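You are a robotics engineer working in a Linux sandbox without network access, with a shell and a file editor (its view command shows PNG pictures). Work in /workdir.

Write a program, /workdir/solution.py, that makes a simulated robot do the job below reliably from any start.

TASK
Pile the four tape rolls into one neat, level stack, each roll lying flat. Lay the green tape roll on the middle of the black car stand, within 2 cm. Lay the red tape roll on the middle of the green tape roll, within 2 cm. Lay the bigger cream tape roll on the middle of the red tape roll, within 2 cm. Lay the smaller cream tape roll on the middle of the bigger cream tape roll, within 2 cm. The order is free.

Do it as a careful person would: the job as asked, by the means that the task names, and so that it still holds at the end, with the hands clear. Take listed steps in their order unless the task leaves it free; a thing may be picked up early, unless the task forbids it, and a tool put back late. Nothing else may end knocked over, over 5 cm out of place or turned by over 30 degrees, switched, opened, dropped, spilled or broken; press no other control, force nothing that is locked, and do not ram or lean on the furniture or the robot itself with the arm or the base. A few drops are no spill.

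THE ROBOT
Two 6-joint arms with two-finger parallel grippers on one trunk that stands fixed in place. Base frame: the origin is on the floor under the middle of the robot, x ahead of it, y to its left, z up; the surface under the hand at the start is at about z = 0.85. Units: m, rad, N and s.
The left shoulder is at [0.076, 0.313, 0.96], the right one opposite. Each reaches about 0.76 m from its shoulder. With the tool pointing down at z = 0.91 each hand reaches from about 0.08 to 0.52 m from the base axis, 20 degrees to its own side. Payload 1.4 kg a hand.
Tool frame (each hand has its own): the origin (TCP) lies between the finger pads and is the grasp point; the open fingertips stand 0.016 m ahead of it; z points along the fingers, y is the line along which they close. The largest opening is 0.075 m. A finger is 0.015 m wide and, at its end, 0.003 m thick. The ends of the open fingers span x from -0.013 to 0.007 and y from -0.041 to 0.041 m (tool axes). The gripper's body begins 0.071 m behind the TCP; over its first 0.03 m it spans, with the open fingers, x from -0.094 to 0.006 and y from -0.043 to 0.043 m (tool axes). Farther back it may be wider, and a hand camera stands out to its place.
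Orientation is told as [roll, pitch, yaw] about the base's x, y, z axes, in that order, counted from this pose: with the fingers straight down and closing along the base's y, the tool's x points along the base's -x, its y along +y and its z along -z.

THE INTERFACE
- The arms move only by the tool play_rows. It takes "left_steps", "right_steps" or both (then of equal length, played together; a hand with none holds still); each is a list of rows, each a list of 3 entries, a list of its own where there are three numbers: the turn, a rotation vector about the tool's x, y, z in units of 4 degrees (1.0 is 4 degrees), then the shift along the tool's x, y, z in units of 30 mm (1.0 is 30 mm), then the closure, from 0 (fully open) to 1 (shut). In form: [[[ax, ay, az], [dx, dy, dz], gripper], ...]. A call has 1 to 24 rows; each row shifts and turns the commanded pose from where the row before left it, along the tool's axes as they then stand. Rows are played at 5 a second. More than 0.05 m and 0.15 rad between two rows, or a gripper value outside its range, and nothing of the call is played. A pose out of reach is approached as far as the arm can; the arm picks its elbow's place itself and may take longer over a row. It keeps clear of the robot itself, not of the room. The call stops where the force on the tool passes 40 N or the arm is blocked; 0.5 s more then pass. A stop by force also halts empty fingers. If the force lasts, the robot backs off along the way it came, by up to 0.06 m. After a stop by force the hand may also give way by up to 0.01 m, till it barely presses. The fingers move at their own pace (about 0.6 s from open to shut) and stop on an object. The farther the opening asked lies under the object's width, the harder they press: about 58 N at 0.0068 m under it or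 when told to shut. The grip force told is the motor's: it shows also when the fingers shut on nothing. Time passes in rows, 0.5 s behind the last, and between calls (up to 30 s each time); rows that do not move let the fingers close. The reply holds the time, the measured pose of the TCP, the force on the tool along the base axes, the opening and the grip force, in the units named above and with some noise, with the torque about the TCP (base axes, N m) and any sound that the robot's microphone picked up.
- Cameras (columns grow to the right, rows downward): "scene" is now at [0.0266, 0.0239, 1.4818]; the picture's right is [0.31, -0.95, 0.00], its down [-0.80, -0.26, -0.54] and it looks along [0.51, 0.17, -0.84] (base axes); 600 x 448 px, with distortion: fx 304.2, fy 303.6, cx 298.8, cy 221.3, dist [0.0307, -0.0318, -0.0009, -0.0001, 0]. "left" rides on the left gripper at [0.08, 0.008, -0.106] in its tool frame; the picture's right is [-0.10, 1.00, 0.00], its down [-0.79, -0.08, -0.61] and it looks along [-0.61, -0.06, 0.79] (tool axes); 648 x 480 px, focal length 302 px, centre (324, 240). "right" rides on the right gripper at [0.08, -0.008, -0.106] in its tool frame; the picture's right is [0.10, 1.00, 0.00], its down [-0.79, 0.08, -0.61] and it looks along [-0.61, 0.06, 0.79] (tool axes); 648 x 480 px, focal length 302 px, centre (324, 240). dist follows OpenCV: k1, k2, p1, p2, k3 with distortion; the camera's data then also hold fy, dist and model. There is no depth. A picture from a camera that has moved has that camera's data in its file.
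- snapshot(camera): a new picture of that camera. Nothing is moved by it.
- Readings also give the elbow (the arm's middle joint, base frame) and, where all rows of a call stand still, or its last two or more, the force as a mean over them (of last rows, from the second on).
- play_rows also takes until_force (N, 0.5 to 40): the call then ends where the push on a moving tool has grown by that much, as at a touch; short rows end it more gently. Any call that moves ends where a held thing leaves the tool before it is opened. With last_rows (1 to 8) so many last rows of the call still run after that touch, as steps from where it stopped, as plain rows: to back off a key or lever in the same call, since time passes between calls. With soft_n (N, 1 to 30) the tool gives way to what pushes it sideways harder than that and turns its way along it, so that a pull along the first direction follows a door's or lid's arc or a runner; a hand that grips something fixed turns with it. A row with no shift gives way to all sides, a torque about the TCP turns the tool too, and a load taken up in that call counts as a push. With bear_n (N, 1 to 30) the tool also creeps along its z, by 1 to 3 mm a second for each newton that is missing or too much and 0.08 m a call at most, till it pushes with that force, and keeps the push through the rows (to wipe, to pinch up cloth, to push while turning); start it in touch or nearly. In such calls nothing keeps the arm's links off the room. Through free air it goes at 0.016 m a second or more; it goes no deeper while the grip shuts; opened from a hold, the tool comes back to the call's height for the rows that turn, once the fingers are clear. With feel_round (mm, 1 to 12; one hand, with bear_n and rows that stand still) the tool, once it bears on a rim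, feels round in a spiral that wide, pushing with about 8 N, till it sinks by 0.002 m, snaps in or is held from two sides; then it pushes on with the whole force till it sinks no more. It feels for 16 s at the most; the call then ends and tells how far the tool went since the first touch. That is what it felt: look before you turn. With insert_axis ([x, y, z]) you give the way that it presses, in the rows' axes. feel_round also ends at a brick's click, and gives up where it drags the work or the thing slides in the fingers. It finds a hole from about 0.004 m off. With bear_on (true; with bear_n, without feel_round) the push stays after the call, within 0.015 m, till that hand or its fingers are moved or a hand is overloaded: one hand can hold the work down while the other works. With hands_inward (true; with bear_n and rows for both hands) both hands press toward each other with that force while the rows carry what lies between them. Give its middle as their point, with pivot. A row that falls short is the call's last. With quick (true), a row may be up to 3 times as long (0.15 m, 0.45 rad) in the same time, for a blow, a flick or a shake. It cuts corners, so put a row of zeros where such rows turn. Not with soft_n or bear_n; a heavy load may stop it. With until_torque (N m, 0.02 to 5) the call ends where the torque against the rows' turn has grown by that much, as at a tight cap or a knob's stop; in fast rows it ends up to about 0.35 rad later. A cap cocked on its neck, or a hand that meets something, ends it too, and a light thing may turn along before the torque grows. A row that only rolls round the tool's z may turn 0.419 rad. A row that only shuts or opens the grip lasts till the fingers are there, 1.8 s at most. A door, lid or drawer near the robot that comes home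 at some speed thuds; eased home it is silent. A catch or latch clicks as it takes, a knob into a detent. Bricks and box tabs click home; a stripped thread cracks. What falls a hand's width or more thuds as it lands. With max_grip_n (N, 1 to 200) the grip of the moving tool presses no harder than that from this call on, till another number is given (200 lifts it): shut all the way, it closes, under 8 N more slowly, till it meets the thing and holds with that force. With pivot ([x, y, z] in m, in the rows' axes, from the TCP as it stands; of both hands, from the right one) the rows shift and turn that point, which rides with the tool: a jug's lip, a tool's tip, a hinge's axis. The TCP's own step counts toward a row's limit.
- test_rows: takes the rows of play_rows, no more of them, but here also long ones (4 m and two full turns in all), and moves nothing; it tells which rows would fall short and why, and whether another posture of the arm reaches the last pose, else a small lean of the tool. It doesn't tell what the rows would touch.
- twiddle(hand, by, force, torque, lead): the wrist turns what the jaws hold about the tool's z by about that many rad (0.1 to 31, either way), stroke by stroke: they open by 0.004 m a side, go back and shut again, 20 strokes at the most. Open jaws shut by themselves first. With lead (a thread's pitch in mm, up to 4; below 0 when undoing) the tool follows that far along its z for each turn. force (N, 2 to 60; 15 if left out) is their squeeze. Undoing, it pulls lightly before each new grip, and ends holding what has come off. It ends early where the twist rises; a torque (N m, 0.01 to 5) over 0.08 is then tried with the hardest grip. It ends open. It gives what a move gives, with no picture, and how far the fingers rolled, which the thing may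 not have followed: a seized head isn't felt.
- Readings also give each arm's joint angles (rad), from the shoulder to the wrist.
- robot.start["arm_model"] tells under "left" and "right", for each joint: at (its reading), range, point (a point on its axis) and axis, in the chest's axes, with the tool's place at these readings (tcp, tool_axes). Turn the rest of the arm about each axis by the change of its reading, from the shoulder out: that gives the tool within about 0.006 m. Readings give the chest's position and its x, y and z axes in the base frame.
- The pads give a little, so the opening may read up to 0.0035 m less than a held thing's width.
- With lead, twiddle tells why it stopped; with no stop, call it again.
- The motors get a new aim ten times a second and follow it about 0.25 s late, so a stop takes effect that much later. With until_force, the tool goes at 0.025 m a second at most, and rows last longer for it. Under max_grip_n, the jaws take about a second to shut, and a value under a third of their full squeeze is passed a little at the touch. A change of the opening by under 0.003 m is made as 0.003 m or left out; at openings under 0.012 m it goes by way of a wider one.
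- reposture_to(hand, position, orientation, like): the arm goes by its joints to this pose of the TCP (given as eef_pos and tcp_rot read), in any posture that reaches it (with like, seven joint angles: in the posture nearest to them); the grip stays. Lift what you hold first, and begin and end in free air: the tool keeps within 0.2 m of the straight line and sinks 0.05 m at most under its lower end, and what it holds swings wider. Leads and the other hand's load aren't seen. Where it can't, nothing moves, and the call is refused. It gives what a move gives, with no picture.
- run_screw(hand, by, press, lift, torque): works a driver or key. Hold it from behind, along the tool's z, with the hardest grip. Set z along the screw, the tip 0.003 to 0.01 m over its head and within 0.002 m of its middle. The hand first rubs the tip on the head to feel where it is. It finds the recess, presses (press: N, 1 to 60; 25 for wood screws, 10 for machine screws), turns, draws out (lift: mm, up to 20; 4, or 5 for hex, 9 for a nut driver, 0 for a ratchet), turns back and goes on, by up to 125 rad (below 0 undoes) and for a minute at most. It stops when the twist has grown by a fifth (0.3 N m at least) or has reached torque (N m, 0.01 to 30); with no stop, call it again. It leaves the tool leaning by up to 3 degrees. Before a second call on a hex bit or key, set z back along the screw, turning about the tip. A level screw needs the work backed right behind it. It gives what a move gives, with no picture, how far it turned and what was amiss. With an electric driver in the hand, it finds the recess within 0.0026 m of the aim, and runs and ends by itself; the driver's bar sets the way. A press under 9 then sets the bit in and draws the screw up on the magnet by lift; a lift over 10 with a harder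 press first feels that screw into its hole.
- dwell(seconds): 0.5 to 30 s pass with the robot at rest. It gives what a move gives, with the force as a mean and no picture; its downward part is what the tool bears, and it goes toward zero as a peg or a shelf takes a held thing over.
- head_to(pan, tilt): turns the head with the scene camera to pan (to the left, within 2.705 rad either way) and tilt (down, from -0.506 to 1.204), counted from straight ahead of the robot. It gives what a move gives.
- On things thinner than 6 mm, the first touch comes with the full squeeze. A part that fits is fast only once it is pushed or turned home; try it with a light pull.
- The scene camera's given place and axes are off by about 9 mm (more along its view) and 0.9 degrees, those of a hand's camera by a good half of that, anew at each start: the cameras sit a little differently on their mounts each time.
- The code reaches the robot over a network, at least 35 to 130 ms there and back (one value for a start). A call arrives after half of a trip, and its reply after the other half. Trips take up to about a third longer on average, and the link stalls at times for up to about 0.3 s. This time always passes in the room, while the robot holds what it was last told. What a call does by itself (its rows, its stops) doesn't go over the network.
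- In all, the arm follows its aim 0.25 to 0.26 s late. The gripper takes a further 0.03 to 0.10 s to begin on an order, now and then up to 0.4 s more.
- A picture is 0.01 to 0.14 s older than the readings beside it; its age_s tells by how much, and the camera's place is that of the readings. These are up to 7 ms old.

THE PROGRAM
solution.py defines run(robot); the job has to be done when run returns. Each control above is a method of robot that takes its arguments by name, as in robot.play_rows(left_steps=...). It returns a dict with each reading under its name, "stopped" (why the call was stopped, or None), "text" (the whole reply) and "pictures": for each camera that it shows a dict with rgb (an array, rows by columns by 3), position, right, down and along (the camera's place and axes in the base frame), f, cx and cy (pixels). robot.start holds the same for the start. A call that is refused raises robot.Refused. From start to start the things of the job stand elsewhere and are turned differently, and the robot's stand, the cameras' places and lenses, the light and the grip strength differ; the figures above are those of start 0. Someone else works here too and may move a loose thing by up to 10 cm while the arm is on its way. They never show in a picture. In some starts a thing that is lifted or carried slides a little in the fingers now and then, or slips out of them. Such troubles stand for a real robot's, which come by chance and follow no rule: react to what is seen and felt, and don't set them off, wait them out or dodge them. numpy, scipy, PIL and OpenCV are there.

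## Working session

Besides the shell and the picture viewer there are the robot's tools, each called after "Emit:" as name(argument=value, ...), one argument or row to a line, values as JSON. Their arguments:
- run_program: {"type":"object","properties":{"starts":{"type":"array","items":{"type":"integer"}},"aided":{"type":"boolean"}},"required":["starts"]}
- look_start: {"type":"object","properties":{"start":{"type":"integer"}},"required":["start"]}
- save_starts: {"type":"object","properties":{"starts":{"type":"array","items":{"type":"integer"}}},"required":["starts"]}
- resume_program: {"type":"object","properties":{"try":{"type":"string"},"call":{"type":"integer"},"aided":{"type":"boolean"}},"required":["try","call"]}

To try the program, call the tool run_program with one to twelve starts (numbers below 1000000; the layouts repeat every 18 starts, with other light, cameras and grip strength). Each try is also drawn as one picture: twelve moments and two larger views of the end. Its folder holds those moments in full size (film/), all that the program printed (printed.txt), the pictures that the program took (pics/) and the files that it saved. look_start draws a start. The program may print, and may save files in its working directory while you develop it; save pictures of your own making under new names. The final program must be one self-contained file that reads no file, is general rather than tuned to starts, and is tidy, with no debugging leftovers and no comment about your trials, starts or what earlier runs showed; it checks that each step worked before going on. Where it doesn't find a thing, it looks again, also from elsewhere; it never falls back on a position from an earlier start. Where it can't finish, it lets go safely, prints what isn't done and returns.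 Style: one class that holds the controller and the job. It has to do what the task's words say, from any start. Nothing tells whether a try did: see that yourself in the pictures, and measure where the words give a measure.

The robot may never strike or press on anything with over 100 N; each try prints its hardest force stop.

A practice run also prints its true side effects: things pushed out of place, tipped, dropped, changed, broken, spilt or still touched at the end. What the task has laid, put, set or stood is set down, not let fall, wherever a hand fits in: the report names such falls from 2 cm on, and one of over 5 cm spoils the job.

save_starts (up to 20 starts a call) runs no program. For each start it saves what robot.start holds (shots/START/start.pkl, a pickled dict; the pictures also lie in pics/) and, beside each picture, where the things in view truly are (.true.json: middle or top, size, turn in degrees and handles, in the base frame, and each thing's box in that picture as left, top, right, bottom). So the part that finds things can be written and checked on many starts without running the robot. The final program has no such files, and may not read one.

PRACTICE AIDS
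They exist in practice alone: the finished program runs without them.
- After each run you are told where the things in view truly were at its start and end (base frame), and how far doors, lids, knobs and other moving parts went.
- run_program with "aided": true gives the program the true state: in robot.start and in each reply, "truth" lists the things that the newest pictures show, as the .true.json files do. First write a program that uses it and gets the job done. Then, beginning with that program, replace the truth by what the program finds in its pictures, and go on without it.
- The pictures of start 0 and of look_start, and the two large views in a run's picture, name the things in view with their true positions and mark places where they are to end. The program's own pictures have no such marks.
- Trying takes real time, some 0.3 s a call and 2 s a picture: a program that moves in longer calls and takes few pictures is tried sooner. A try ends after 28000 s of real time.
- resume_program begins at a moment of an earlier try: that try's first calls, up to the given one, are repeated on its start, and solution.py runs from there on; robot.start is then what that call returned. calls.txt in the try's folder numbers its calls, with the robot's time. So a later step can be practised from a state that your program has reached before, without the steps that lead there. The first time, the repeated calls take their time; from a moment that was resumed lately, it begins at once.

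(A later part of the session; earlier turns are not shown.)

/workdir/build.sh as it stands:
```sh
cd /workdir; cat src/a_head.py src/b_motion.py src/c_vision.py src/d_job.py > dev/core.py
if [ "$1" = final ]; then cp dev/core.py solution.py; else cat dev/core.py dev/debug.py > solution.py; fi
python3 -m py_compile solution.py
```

```bash
cd /workdir && cat > dev/raw2.py <<'E'
import sys,cv2,glob,numpy as np
ims=[]
for a in sys.argv[2:]:
    s,k=a.split(':'); im=cv2.imread(glob.glob(f'runs/{sys.argv[1]}_start{s}/pics/{int(k):03d}_*.png')[0])
    c=cv2.resize(im,(388,288),interpolation=cv2.INTER_AREA);cv2.putText(c,a,(5,22),0,.7,(0,255,255),2);ims.append(c)
while len(ims)%4 and len(ims)>4: ims.append(ims[0]*0)
cv2.imwrite('/tmp/h.png',np.vstack([np.hstack(ims[i:i+4]) for i in range(0,len(ims),4)]))
E
python3 dev/raw2.py 024 108:58 108:64 110:60 110:66 111:39 111:43 113:91 113:97 114:87 114:92 122:211 122:215 122:229 122:234 125:64 125:69
```

```text
(no output)
```

View /tmp/h.png

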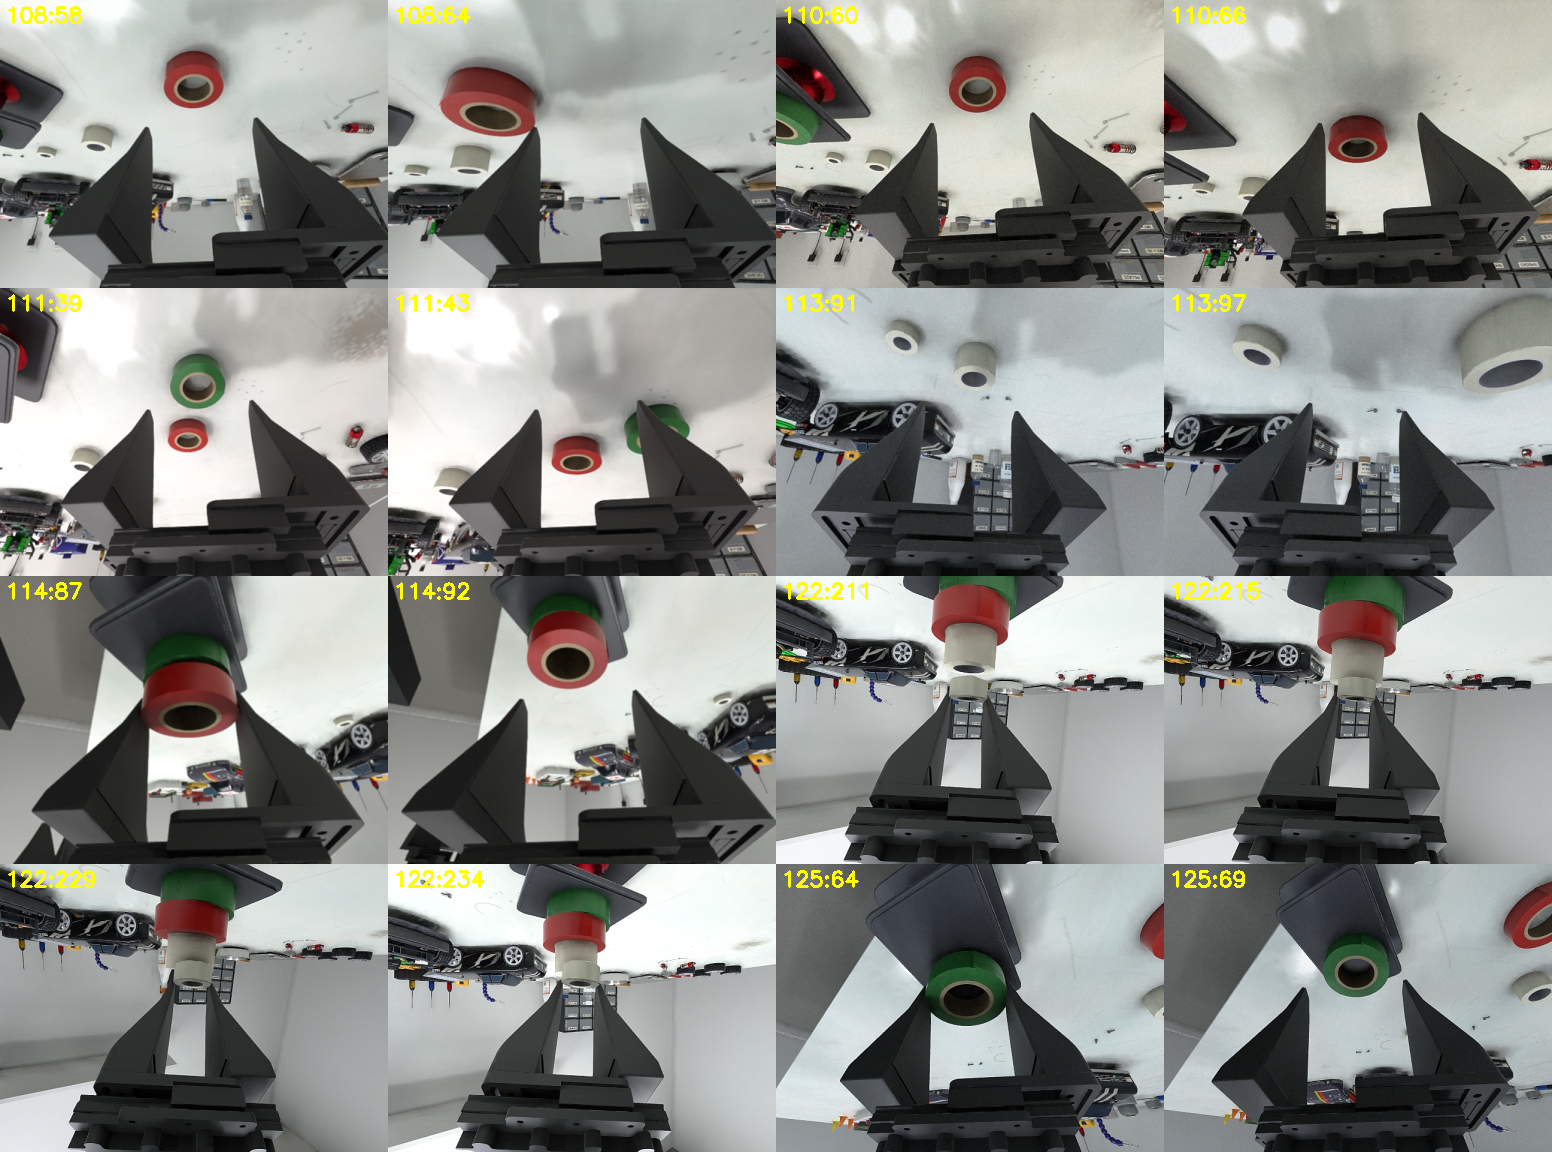

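```bash
cd /workdir && sh build.sh && python3 dev/raw2.py 024 122:201 122:204 122:208 122:219 122:221 122:225 122:227 122:237 122:259 122:262 122:266 122:269
```

```text
(no output)
```

View /tmp/h.png

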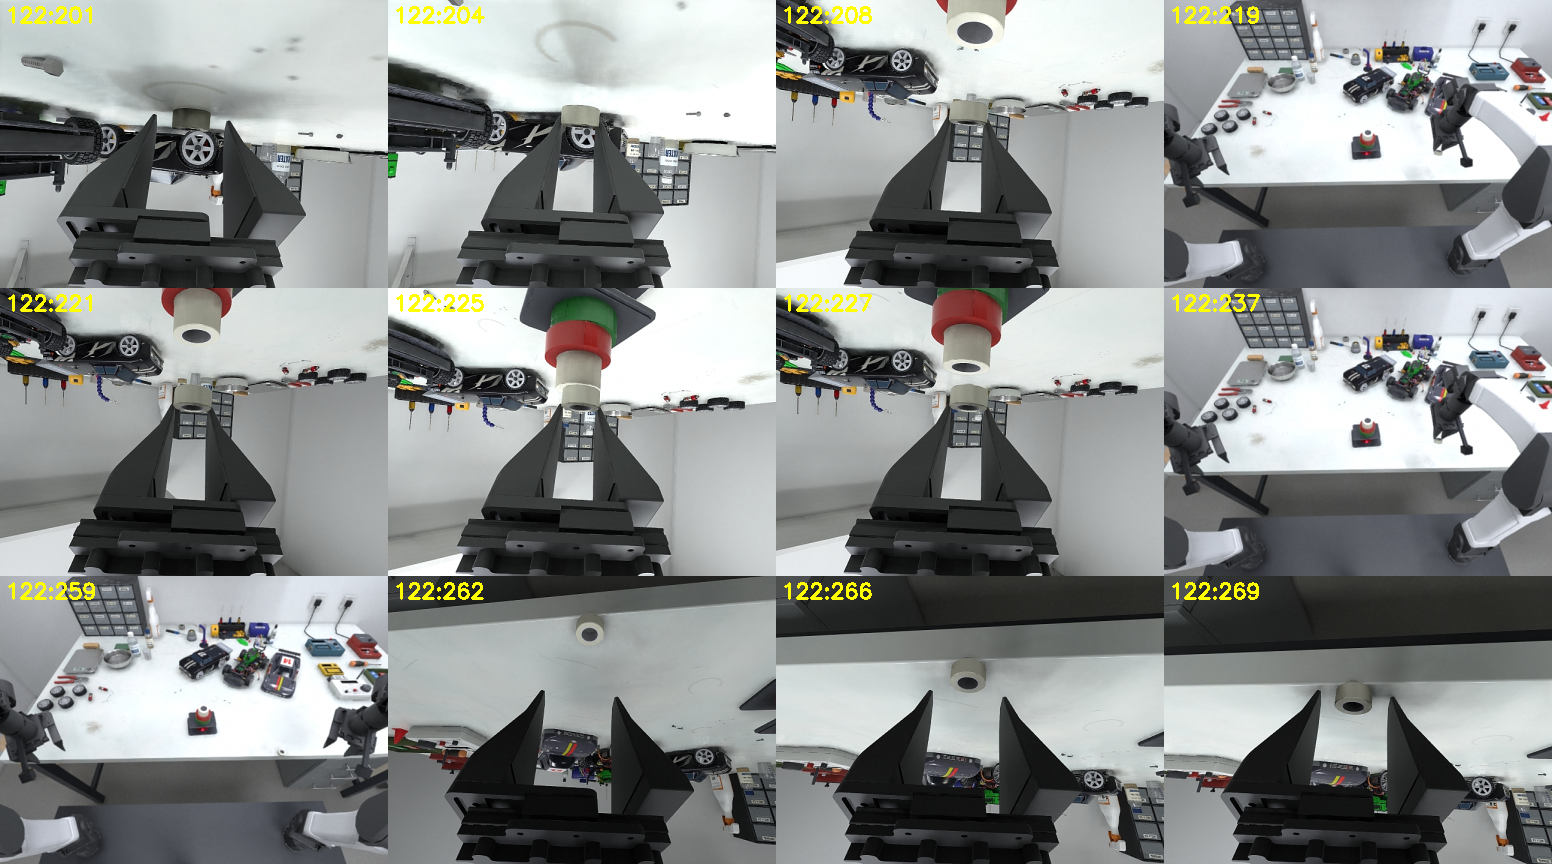

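```bash
cd /workdir && md5sum final_v6.py solution.py && wc -l src/*.py && cat build.sh && ls runs | tail -5
```

```text
98e80834d1539e36aa85fe0e855cb135  final_v6.py
d3447b751084b367a38bfa1973030cbf  solution.py
  148 src/a_head.py
  358 src/b_motion.py
  374 src/c_vision.py
  476 src/d_job.py
 1356 total
cd /workdir; cat src/a_head.py src/b_motion.py src/c_vision.py src/d_job.py > dev/core.py
if [ "$1" = final ]; then cp dev/core.py solution.py; else cat dev/core.py dev/debug.py > solution.py; fi
python3 -m py_compile solution.py
024_start113
024_start114
024_start122
024_start123
024_start125
```

```bash
cd /workdir && cat src/a_head.py src/d_job.py
```

```text
"""Stack four tape rolls on the car stand: green, red, big cream, small cream.

The scene camera finds the things roughly. Every grasp and every setting down is then
steered with the hand's own camera, by fitting the things' shapes to the picture's edges.
"""
import cv2
import numpy as np
from scipy.spatial.transform import Rotation

# The things (m). A roll's core is the dark disc or the card tube seen on its face.
BENCH_Z = 0.85
STAND = "car stand"
STAND_HEIGHT = 0.052
# Plates of the stand: half length, half width, corner radius, lower and upper height.
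STAND_PLATES = ((0.054, 0.038, 0.008, 0.045, 0.052), (0.0615, 0.0475, 0.010, 0.0, 0.006))
ROLLS = {
    "green roll": dict(radius=0.031, height=0.019, core=0.0205, hole=0.017, tint="green"),
    "red roll": dict(radius=0.031, height=0.019, core=0.0205, hole=0.017, tint="red"),
    "big cream roll": dict(radius=0.021, height=0.028, core=0.0127, hole=None, tint="cream"),
    "small cream roll": dict(radius=0.014, height=0.013, core=0.0078, hole=None, tint="cream"),
}
ORDER = list(ROLLS)
WORK_AREA = ((0.24, 0.82), (-0.50, 0.50))
FARTHEST_STAND, FARTHEST_ROLL = 0.66, 0.72  # from the nearer arm's upright axis

# The hand (tool frame, m).
SIDES = {"left": 1.0, "right": -1.0}
TOOL_DOWN = np.diag([-1.0, 1.0, -1.0])
MAX_GAP, HAND_LENGTH = 0.075, 0.2
FINGER_TIP = np.array([0.0065, 0.0016, 0.0155])
PAD_POINT = np.array([0.0, 0.0, 0.008])
# Corners of one finger, with y counted outward from its pad.
FINGER_HULL = np.array([[0.006, 0.0, 0.016], [0.006, 0.003, 0.016], [-0.006, 0.0, 0.016],
                        [0.006, 0.019, -0.040], [0.006, 0.025, -0.058], [0.006, 0.0, -0.058],
                        [-0.080, 0.0, -0.060]])
RAIL_EDGE = np.array([[0.006, -0.065, -0.056], [0.006, 0.065, -0.056]])
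# Balls (x, y, z, radius) that cover the hand behind its fingers: camera, stalk, rails, motor.
HAND_BALLS = np.array([[0.087, 0.0, -0.115, 0.019], [0.055, 0.0, -0.128, 0.012],
                       [0.020, 0.0, -0.133, 0.012], [-0.008, 0.0, -0.078, 0.020],
                       [-0.008, 0.048, -0.068, 0.020], [-0.008, -0.048, -0.068, 0.020],
                       [-0.065, 0.040, -0.078, 0.028], [-0.065, -0.040, -0.078, 0.028],
                       [-0.044, 0.0, -0.110, 0.040], [-0.044, 0.0, -0.166, 0.045]])
# Balls along the camera's line of sight to the pads.
SIGHT_BALLS = np.array([[0.060, 0.0, -0.078, 0.004], [0.045, 0.0, -0.056, 0.006], [0.030, 0.0, -0.035, 0.008]])
ROW_TURN, ROW_SHIFT, MAX_ROWS = np.radians(4.0), 0.03, 24

# The arm (m): its upright axis, its links, and the wrist's place in the tool frame.
ARM_AXIS = np.array([0.06, 0.30, 0.96])
SHOULDER_OUT, UPPER_ARM, FOREARM, FOREARM_BEND, WRIST_LINK = 0.02, 0.264, 0.2522, 0.2402, 0.074
WRIST_POINT = np.array([-0.044, 0.0, -0.1663])
WRIST_PITCH_LIMIT, WRIST_ROLL_LIMIT, ELBOW_LIMIT = 1.536, 2.059, 3.054
JOINT_SLACK = np.array([2.0, 9.0, 8.0, 5.0, 1.5, 1.0]) * 1e-3  # how far (rad) each joint trails its aim
LEAST_REACH, LEAST_TRAVEL = 0.004, 0.005  # spare reach (m) and joint travel (rad) that every aim keeps

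# Choices.
TILTS = np.radians([12, 18, 24, 29, 33, 37, 40, 43, 46, 48, 50, 52])
SWINGS = np.radians([0, -12, 12, -25, 25, -40, 40, -55, 55])
PARK, PARK_LOADED = np.array([0.27, 0.42, 1.02]), np.array([0.39, 0.30, 0.98])
HEAD_VIEWS = ((0.0, 0.92), (0.3, 0.8), (-0.3, 1.0))
HOVER, SET_BACK = 0.075, 0.025
DRAG_TILT, DRAG_ROLL, DRAG_WAY = np.radians(59), np.radians(45), 0.04
PUSH_TILT = np.radians(46)
STRETCH_PER_ROW = 0.4  # change of 1 / sqrt(spare reach)
GRIP_FORCE, PAD_GIVE = 20.0, 0.001
SEARCH_SPOTS = ((0.44, 0.30, 1.07), (0.44, 0.10, 1.07), (0.28, 0.10, 1.07))
REACHES = (6, 5, 4, 3, 2.5, 2, 2, 2)  # how far (px) each round of a fit looks for edges
MAX_ROUNDS = 22

UP = np.array([0.0, 0.0, 1.0])
FLAT = np.eye(3)[None]
STAND_TURNS = Rotation.from_euler("z", np.arange(0, 180, 10)[:, None], degrees=True).as_matrix()
RIM_TURNS = Rotation.from_euler("yz", [(90, yaw) for yaw in range(0, 180, 20)], degrees=True).as_matrix()


def turn(vector):
    return Rotation.from_rotvec(vector).as_matrix()


def turn_vector(matrix):
    return Rotation.from_matrix(matrix).as_rotvec()


def squared_up(matrix):
    """The nearest exact rotation."""
    return Rotation.from_matrix(matrix).as_matrix()


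def camera_axes(picture):
    return squared_up(np.array([picture["right"], picture["down"], picture["along"]], float).T)


def turn_between(a, b):
    """The shortest turn that takes the unit vector a to b."""
    axis = np.cross(a, b)
    size = np.linalg.norm(axis)
    return turn(axis / max(size, 1e-9) * np.arctan2(size, a @ b))


def unit(vector):
    return vector / np.maximum(np.linalg.norm(vector, axis=-1, keepdims=True), 1e-9)


def ramp(value, low, high):
    return np.clip((value - low) / (high - low), 0.0, 1.0)


def grid(*axes):
    return np.stack(np.meshgrid(*axes, indexing="ij"), -1).reshape(-1, len(axes))


def around(reach, step):
    """Offsets from -reach to reach, with zero among them."""
    count = int(round(reach / step))
    return np.arange(-count, count + 1) * step


def tool_axes(heading, tilt):
    """The tool leaning outward by tilt toward a heading, its fingers closing level."""
    heading, tilt = np.broadcast_arrays(heading, tilt)
    angles = np.c_[-tilt.ravel(), heading.ravel()]
    return Rotation.from_euler("yz", angles).as_matrix().reshape(heading.shape + (3, 3)) @ TOOL_DOWN


def heading_of(axes):
    return np.arctan2(axes[1, 2], axes[0, 2])


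def slant(thing):
    """The angle between a thing's axis and the upright."""
    return np.arccos(min(abs(thing["pose"][2, 2]), 1.0))


def on_rim(thing):
    return slant(thing) > np.pi / 4


def top_of(thing):
    if thing["name"] == STAND:
        return thing["at"][2]
    roll = ROLLS[thing["name"]]
    return thing["at"][2] + (roll["radius"] if on_rim(thing) else roll["height"] / 2)


def apart(a, b):
    """Level distance between two points."""
    return float(np.linalg.norm((a - b)[:2]))


    # ------------------------------------------------------------------ finding things

    def look(self, camera):
        picture = self.robot.snapshot(camera=camera)["pictures"][camera]
        return self.make_view(picture, camera if camera in SIDES else None)

    def look_from(self, side, spot):
        position = np.multiply(spot, [1, SIDES[side], 1])
        axes = tool_axes(self.bearing(side, position), np.radians(20))
        self.travel(side, self.within_reach(side, position, axes, 0.02))
        return self.look(side)

    def matches(self, view, name, places, on_bench=False):
        """The thing fitted to the picture at each of the places that explain it well."""
        starts, found = self.search(view, name, places, STAND_TURNS if name == STAND else FLAT, on_bench), []
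        if name in self.fallen:
            raised = places + UP * (ROLLS[name]["radius"] - ROLLS[name]["height"] / 2)
            starts += self.search(view, name, raised, RIM_TURNS, on_bench)
        for start in starts:
            if view["side"] and name == STAND:
                thing = self.fit(view, start, 0.012, 0.04, (16, 13, 10, 8) + REACHES)
            elif view["side"]:
                thing = self.fit(view, start, 0.012, 0.05)
            elif name == STAND:
                thing = self.fit(self.behind(view, self.stacked_on(start)), start, [0.01, 0.01, 0.001], 0.002)
            else:
                thing = self.fit(view, start, [0.01, 0.01, 0.0005], 0.002, (3, 2.5, 2, 2))
            merit = thing["score"] + thing["support"]
            least_shown = 0.6 if view["side"] and on_bench else 0.2
            if thing["support"] > 0.55 and thing["shown"] > least_shown and merit > 0.93:
                found.append(dict(thing, merit=merit, rough=not view["side"]))
        return found

    def stacked_on(self, stand):
        return [dict(name=name, at=stand["at"] + offset, pose=np.eye(3), rough=True)
                for name, offset in zip(ORDER, self.stack)]

    @staticmethod
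    def best(found):
        return max(found, key=lambda thing: thing["merit"], default=None)

    def find_near(self, view, name, middle, reach):
        """Find a thing around where it is expected. A hand's camera also judges its height."""
        heights = around(0.016, 0.008) if view["side"] else [0.0]
        offsets = around(reach, self.search_step(name))
        return self.best(self.matches(view, name, middle + grid(offsets, offsets, heights)))

    @staticmethod
    def search_step(name):
        return 0.007 if name == STAND else 0.002 if ROLLS[name]["tint"] == "cream" else 0.004

    def find_anywhere(self, view, name, layers=0, others=()):
        """Find a thing on the bench, the stand or a layer of the stack, but not where the hands missed it."""
        step = self.search_step(name)
        height = STAND_HEIGHT if name == STAND else ROLLS[name]["height"] / 2
        places = grid(np.arange(*WORK_AREA[0], step), np.arange(*WORK_AREA[1], step), [BENCH_Z + height])
        distances = np.linalg.norm(np.abs(places[:, :2]) - ARM_AXIS[:2], axis=1)
        places = places[distances < (FARTHEST_STAND if name == STAND else FARTHEST_ROLL)]
        found = self.matches(self.behind(view, [self.things[other] for other in others]), name, places, True)
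        if name != STAND:
            stand, (length, width) = self.things[STAND], STAND_PLATES[0][:2]
            places = [stand["at"] + grid(around(length, step), around(width, step), [height]) @ stand["pose"].T]
            if layers:
                top = self.things[ORDER[layers - 1]]
                places.append(self.seat(name, top) + grid(around(0.024, step), around(0.024, step), [0.0]))
            found += self.matches(view, name, np.vstack(places))
        for thing in found:
            thing["doubts"] = sum(other == name and np.linalg.norm(at - thing["at"]) < 0.02
                                  for other, at in self.false_leads)
            thing["merit"] -= 0.4 * thing["doubts"]
        return self.best([dict(thing, rough=True) for thing in found if thing["doubts"] < 2])

    def missing(self, seen):
        """What the next step needs and hasn't been seen, or None."""
        height = len(self.stack)
        needed = [STAND] + ORDER[max(height - 1, 0):height + (not self.held)]
        return next((name for name in needed if name not in seen), None)

    def survey(self):
        """Look over the bench with the hands out of the way, till the next step's things are found."""
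        for side in SIDES:
            self.park(side)
        seen = set()
        for pan, tilt in HEAD_VIEWS:
            if np.abs(np.subtract(self.state["head pan, tilt"], (pan, tilt))).max() > 0.03:
                self.robot.head_to(pan=pan, tilt=tilt)
                self.state = self.robot.dwell(seconds=0.5)
            view = self.look("scene")
            if self.scene_shifts:
                view["position"] = view["position"] + np.median(self.scene_shifts, axis=0)
            self.bare_spots = self.find_bare_spots(view)
            seen |= self.read_scene(view)
            self.lost -= seen
            if not self.missing(seen):
                return
        # What is hidden from the head is sought by a hand, first where it was last seen.
        seen |= set(self.things) - self.lost
        if self.stack and self.missing(seen) == ORDER[len(self.stack) - 1]:
            self.unstack()
            seen.update(ORDER[:len(self.stack)])
        while self.missing(seen):
            seen.add(self.search_with_hands(self.missing(seen)))
            seen.update(ORDER[:len(self.stack)])

    def unstack(self):
        self.stack.pop()
        self.fallen.add(ORDER[len(self.stack)])
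        print(f"The {ORDER[len(self.stack)]} is no longer seen in its place.")

    def read_scene(self, view):
        """Bring the things' places and the stack's height up to date; gives the names seen."""
        stand = self.find_anywhere(view, STAND)
        if not stand:
            return set()
        self.note(stand)
        seen = {STAND}
        while self.stack:
            laid = ORDER[:len(self.stack)]
            if self.in_place(view, self.things[laid[-1]]):
                seen.update(laid)
                break
            if not self.find_anywhere(view, laid[-1], len(laid) - 1, [STAND] + laid):
                break
            self.unstack()
        for name in ORDER[len(self.stack):]:
            if self.held and name == self.held["name"]:
                continue
            thing = self.find_anywhere(view, name, len(self.stack), seen.union(ORDER[:len(self.stack)]))
            if thing:
                self.note(thing)
                seen.add(name)
        return seen

    def note(self, thing):
        """Keep a thing's place; the stand takes the stack along."""
        riding = self.stacked_on(thing) if thing["name"] == STAND else []
        self.things.update({each["name"]: each for each in [thing] + riding})

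    def in_place(self, view, top):
        """Whether the stack's top roll is seen where it was laid, or the next one lies on it."""
        thing = self.find_near(view, top["name"], top["at"], 0.012)
        if thing:
            return apart(thing["at"], top["at"]) < 0.013
        return not self.held and any(self.find_near(view, name, self.seat(name, top), 0.024)
                                     for name in ORDER[len(self.stack):][:1])

    def find_bare_spots(self, view):
        spots = grid(np.arange(0.33, 0.58, 0.03), around(0.36, 0.03), [BENCH_Z])
        patch = grid(around(0.048, 0.008), around(0.048, 0.008), [0.0])
        light = np.nan_to_num(self.probe(view, "light", spots[:, None] + patch))
        return spots[light.min(1) > 0.6]

    def search_with_hands(self, name):
        """Look from above with the hands' cameras for what the scene camera doesn't show."""
        for side in SIDES:
            for spot in () if self.held and self.held["side"] == side else SEARCH_SPOTS:
                thing = self.find_anywhere(self.look_from(side, spot), name, len(self.stack))
                if thing:
                    self.note(thing)
                    self.lost.discard(name)
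                    self.park(side)
                    return name
            self.park(side)
        self.false_leads.clear()
        raise RuntimeError(f"the {name} is not to be seen")

    def sight(self, view, name, reach=None, level=True):
        """Measure a known thing with a hand's camera.

        With a reach it is searched for; without, it has just been measured from nearby.
        """
        known = self.things[name]
        thing = None if reach else self.fit(view, known, 0.004, 0.012)
        if not thing or thing["support"] < 0.6:
            sunk = ROLLS[name]["radius"] - ROLLS[name]["height"] / 2 if on_rim(known) else 0.0
            thing = self.find_near(view, name, known["at"] - sunk * UP, reach or 0.02)
        if not thing:
            self.lost.add(name)
            if known.get("rough"):
                self.false_leads.append((name, known["at"]))
            raise RuntimeError(f"the {name} is not where it was")
        if level:
            self.level_by(view, thing)
        if known.get("rough") and apart(thing["at"], known["at"]) < 0.035:
            self.learn_scene_shift((thing["at"] - known["at"]) * [1, 1, 0])
        self.things[name] = dict(thing, rough=False)
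        return self.things[name]

    def level_by(self, view, thing):
        """Learn the wrist's error from a thing that lies flat, as its axis shows what is up."""
        hand = self.hands[view["side"]]
        if slant(thing) < np.radians(9.0):
            upright = turn_between(thing["pose"][:, 2], UP)
            hand["lean"] = squared_up(view["read_tool"].T @ upright @ view["tool"])
            self.seat_camera(view)
            thing.update(at=view["tcp"] + upright @ (thing["at"] - view["tcp"]), pose=upright @ thing["pose"])

    def learn_scene_shift(self, miss):
        """Move the scene camera, and all that only it has seen, toward what a hand saw."""
        before = np.median(self.scene_shifts, axis=0) if self.scene_shifts else np.zeros(3)
        self.scene_shifts.append(before + miss)
        for thing in self.things.values():
            if thing.get("rough"):
                thing["at"] = thing["at"] + np.median(self.scene_shifts, axis=0) - before

    def sight_held(self, view):
        """Measure how the roll sits in the fingers; gives it as a thing in the base frame."""
        held, tcp, tool = self.held, view["tcp"], view["tool"]
        squeezed = max(1 - (view["gap"] + PAD_GIVE) / (2 * ROLLS[held["name"]]["radius"]), 0.0)
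        start = dict(name=held["name"], at=tcp + tool @ held["at"], pose=tool @ held["pose"],
                     squash=np.eye(3) - squeezed * np.outer(tool[:, 1], tool[:, 1]))
        thing = self.fit(view, start, 0.003, 0.04)
        if thing["support"] < 0.75:
            slides = grid(around(0.006, 0.006), [-0.004, 0.0, 0.005, 0.01], around(0.25, 0.25))
            fits = [self.fit(view, dict(start, at=start["at"] + tool @ [x, 0.0, z],
                                        pose=turn(tool[:, 1] * angle) @ start["pose"]), 0.005, 0.1)
                    for x, z, angle in slides]
            slid = max(fits, key=lambda fitted: fitted["support"])
            if slid["support"] > thing["support"] + 0.08:
                thing = slid
        if thing["support"] < 0.5:
            raise RuntimeError(f"the {held['name']} can't be made out in the fingers")
        held.update(at=tool.T @ (thing["at"] - tcp), pose=tool.T @ thing["pose"])
        return thing

    # ------------------------------------------------------------------ taking a roll

    def pick(self, name):
        """Take a roll; gives False where it first had to be tipped over or drawn nearer."""
        side, axes = self.plan_pick(name, SIDES)
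        try:
            return self.grasp(side, name, axes)
        except RuntimeError:
            if name in self.things and not self.held:
                self.failed_ways.append((self.things[name]["at"], heading_of(axes)))
            raise

    def grasp(self, side, name, axes):
        self.set_gap(side, self.opening(name))
        for spot in SEARCH_SPOTS:
            if not self.hands[side]["mount_shifts"]:
                self.look_from(side, spot)

        def goal(standoff):
            return self.hover(side, self.grip_point(name, self.things[name]["at"], axes), axes, standoff)

        def too_far():
            position = self.grip_point(name, self.things[name]["at"], axes)
            return self.posture(side, position, axes)[0] < LEAST_REACH + 0.001

        for _ in range(3):
            expected = self.things[name]["at"]
            self.travel(side, self.lookout(side, *goal(0.0)))
            thing = self.sight(self.look(side), name, 0.045)
            axes = self.plan_pick(name, [side])[1]
            if apart(thing["at"], expected) < 0.025:
                break
        if on_rim(thing):
            self.tip_over(side, name, axes)
            return False
        height = ROLLS[name]["height"]
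        if not too_far():
            self.travel(side, goal(height + 0.03))
        for standoff, tolerance in ((height + 0.006, 0.003), (0.0, 0.0025)):
            for _ in range(4):
                if too_far() and standoff:
                    axes = self.plan_pick(name, [side])[1]
                if too_far():
                    self.drag_nearer(side, name)
                    return False
                self.nudge(side, *goal(standoff))
                view = self.look(side)
                thing = self.sight(view, name)
                if np.linalg.norm(goal(standoff)[0] - view["tcp"]) < tolerance:
                    break
        if np.linalg.norm(view["tcp"] - self.grip_point(name, thing["at"], axes)) > 0.008:
            raise RuntimeError(f"the fingers don't get round the {name}")
        self.set_gap(side, 0.0)
        if abs(self.gap(side) - 2 * ROLLS[name]["radius"] + 0.002) > 0.006:
            self.set_gap(side, self.opening(name))
            raise RuntimeError(f"the grasp missed the {name}")
        tool = view["tool"]
        self.held = dict(side=side, name=name, troubles=0, pose=tool.T @ thing["pose"],
                         at=tool.T @ (thing["at"] - view["tcp"]) * [1, 0, 1])
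        self.withdraw(side, 0.04)
        self.sight_held(self.look(side))
        return True

    def drag_nearer(self, side, name):
        """Slide a roll toward the arm under the shut fingertips, which reach farther than a grasp."""
        bearing = self.bearing(side, self.things[name]["at"])
        way = -DRAG_WAY * np.array([np.cos(bearing), np.sin(bearing), 0.0])
        self.stroke(side, name, [(tool_axes(bearing, DRAG_TILT) @ turn(UP * sign * DRAG_ROLL), -0.005 * UP, way)
                                 for sign in (-1, 1)])

    def tip_over(self, side, name, axes):
        """Lay down a roll that stands on its rim, by a rising push on its face.

        It is best pushed away, with the fingers leant so far that only their tips touch it.
        """
        roll, axis = ROLLS[name], unit(self.things[name]["pose"][:, 2] * [1, 1, 0])
        away = axis if axis @ axes[:, 2] > 0 else -axis
        behind, below = roll["height"] / 2 + 0.016, roll["radius"] / 2 + 0.01
        pushes = (tool_axes(heading_of(axes), PUSH_TILT), away), (axes, -away)
        self.stroke(side, name, [(tool, -behind * along - below * UP,
                                  (behind + 0.022) * along + roll["radius"] * UP) for tool, along in pushes])

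    def stroke(self, side, name, choices):
        """Bring the shut fingertips down at a roll and draw them along, in the first way that has room.

        A choice holds the tool's axes, the tips' first place counted from the roll's top, and their way.
        """
        others = [thing for other, thing in self.things.items() if other != name]

        def goal(axes, offset, rise=0.0):
            corner = min((axes @ (FINGER_TIP * [1, sign, 1]) for sign in (-1, 1)), key=lambda point: point[2])
            top = np.r_[self.things[name]["at"][:2], top_of(self.things[name])]
            return self.hover(side, top + offset - corner, axes, rise)

        def room(axes, offset, way):
            return min(self.clearance(side, *goal(axes, offset + share * way), others, 0.0) for share in (0, 2))

        axes, offset, way = max(choices, key=lambda choice: min(room(*choice), 0.02))
        if self.pose(side)[0][2] < top_of(self.things[name]) + 0.04:
            self.withdraw(side, 0.045)
        self.set_gap(side, 0.0)
        level = offset * [1, 1, 0]
        self.travel(side, self.lookout(side, *goal(axes, level, -0.015)))
        self.sight(self.look(side), name, 0.03)
        self.move(side, goal(axes, level, 0.03), step=0.02)
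        for rise in (0.018, 0.008, 0.008):
            self.nudge(side, *goal(axes, level, rise))
            self.sight(self.look(side), name)
        for share in (0.0, 0.25, 0.5, 0.75, 1.0):
            self.nudge(side, *goal(axes, offset + share * way), rounds=1)
        self.withdraw(side, 0.05)

    # ------------------------------------------------------------------ laying it down

    def carrying_pose(self, middle, heading):
        """The tool's pose that holds the roll level with its middle at a place."""
        normal = self.held["pose"][:, 2]
        axes = tool_axes(heading, np.arctan2(-normal[0], -normal[2]))
        axes = turn_between(axes @ normal, UP) @ axes
        return middle - axes @ self.held["at"], axes

    def place(self, aside=False):
        """Lay the held roll on the stack, or on the bench if it has to be taken anew."""
        side, name = self.held["side"], self.held["name"]
        spot, heading = self.plan_place(side, name, aside)
        if spot is None:
            self.lay_on_stack(side, name, heading)
        else:
            self.travel(side, self.hover(side, *self.carrying_pose(spot, heading), 0.05))
            self.lower_to_touch(side, *self.carrying_pose(spot + 0.02 * UP, heading))
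            self.let_go()

    def lay_on_stack(self, side, name, heading):
        below = self.support_of(name)["name"]

        def goal(standoff):
            return self.hover(side, *self.carrying_pose(self.seat(name, self.things[below]), heading), standoff)

        def measure(reach=None):
            view = self.look(side)
            roll = self.sight_held(view)
            self.sight(self.behind(view, [roll]), below, reach)
            return view["tcp"]

        for _ in range(3):
            expected = self.things[below]["at"]
            self.travel(side, goal(0.045))
            measure(0.045)
            if apart(self.things[below]["at"], expected) < 0.025:
                break
        for standoff, tolerance in ((0.022, 0.004), (0.007, 0.0015)):
            for _ in range(4):
                self.nudge(side, *goal(standoff))
                tcp = measure()
                if apart(goal(standoff)[0], tcp) < tolerance:
                    break
        if apart(tcp, self.carrying_pose(self.seat(name, self.things[below]), heading)[0]) > 0.008:
            raise RuntimeError(f"the {side} arm doesn't bring the {name} over the stack")
        for _ in range(4):
            start, aimed = tcp[2], self.hands[side]["aim"][0][2]
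            self.nudge(side, *goal(-0.001), rounds=1)
            tcp = self.pose(side)[0]
            above = tcp[2] - goal(0.0)[0][2]
            if above < 0.0035 or above < 0.006 and start - tcp[2] < 0.001:
                break
        if above > 0.008:
            raise RuntimeError(f"the {name} doesn't get down onto the {below}")
        self.ease_off(side, aimed - self.hands[side]["aim"][0][2] - (start - tcp[2]))
        self.let_go()
        self.check_laid(side, name)

    def lower_to_touch(self, side, position, axes):
        """From a pose, go down in short steps till the hand no longer follows."""
        self.move(side, (position, axes), step=0.015)
        heights = []
        for depth in np.arange(1, 18) * 0.003:
            self.move(side, (position - depth * UP, axes), step=0.015)
            heights.append(self.read_pose(side)[0][2])
            if len(heights) > 3 and heights[-3] - heights[-1] < 0.0015:
                break
        self.ease_off(side, 0.005)

    def ease_off(self, side, depth):
        """Take back the part of a descent that the hand didn't follow, so that it stops pressing."""
        position, axes = self.hands[side]["aim"]
        if depth > 0.002:
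            self.play(side, [(position + depth * UP, axes)] * 2)

    def let_go(self):
        side, name = self.held["side"], self.held["name"]
        position, axes = self.pose(side)
        self.things[name] = dict(name=name, at=position + axes @ self.held["at"], pose=np.eye(3))
        self.held = None
        self.set_gap(side, self.opening(name))
        self.withdraw(side, ROLLS[name]["height"] + 0.025)

    def check_laid(self, side, name):
        """Count the roll as stacked if the hand's camera shows it flat and centred."""
        self.tries[name] += 1
        view = self.look(side)
        roll = self.sight(view, name, 0.016, level=False)
        support = self.sight(self.behind(view, [roll]), self.support_of(name)["name"], level=False)
        miss = roll["at"] - self.seat(name, support)
        if slant(roll) > np.radians(7.0) or abs(miss[2]) > 0.005:
            raise RuntimeError(f"the {name} does not lie flat on the {support['name']}")
        if apart(miss, 0.0) > (0.01 if self.tries[name] == 1 else 0.015):
            raise RuntimeError(f"the {name} lies {1000 * apart(miss, 0.0):.0f} mm off its place")
        base = self.stack[-1] + UP * ROLLS[support["name"]]["height"] / 2 if self.stack else 0.0
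        self.stack.append(base + np.r_[miss[:2], ROLLS[name]["height"] / 2])
        print(f"The {name} lies on the {support['name']}, {1000 * apart(miss, 0.0):.0f} mm off its middle.")

    # ------------------------------------------------------------------ the job

    def work_round(self):
        """Look over the bench and move the next roll; gives True once the stack is complete."""
        self.survey()
        if len(self.stack) == len(ORDER):
            return True
        if self.held or self.pick(ORDER[len(self.stack)]):
            self.place(aside=self.held["troubles"] > 1 or self.held["name"] != ORDER[len(self.stack)])
        return False

    def give_up(self):
        """Set down what is held, take the hands away and tell what is left."""
        for _ in range(3):
            try:
                if self.held:
                    self.place(aside=True)
                for side in SIDES:
                    self.park(side)
                break
            except (RuntimeError, self.robot.Refused) as trouble:
                print(f"Trouble while clearing away: {trouble}.")
        left = [f"laying the {name}" for name in ORDER[len(self.stack):]]
        print(f"Not done: {', '.join(left) or 'the last look at the stack'}.")

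    def do_job(self):
        for _ in range(MAX_ROUNDS):
            try:
                if self.work_round():
                    print("The four rolls are stacked on the car stand.")
                    return
            except (RuntimeError, self.robot.Refused) as trouble:
                print(f"Looking again: {trouble}.")
                if self.held:
                    self.held["troubles"] += 1
        self.give_up()


def run(robot):
    TapeStacker(robot).do_job()
```

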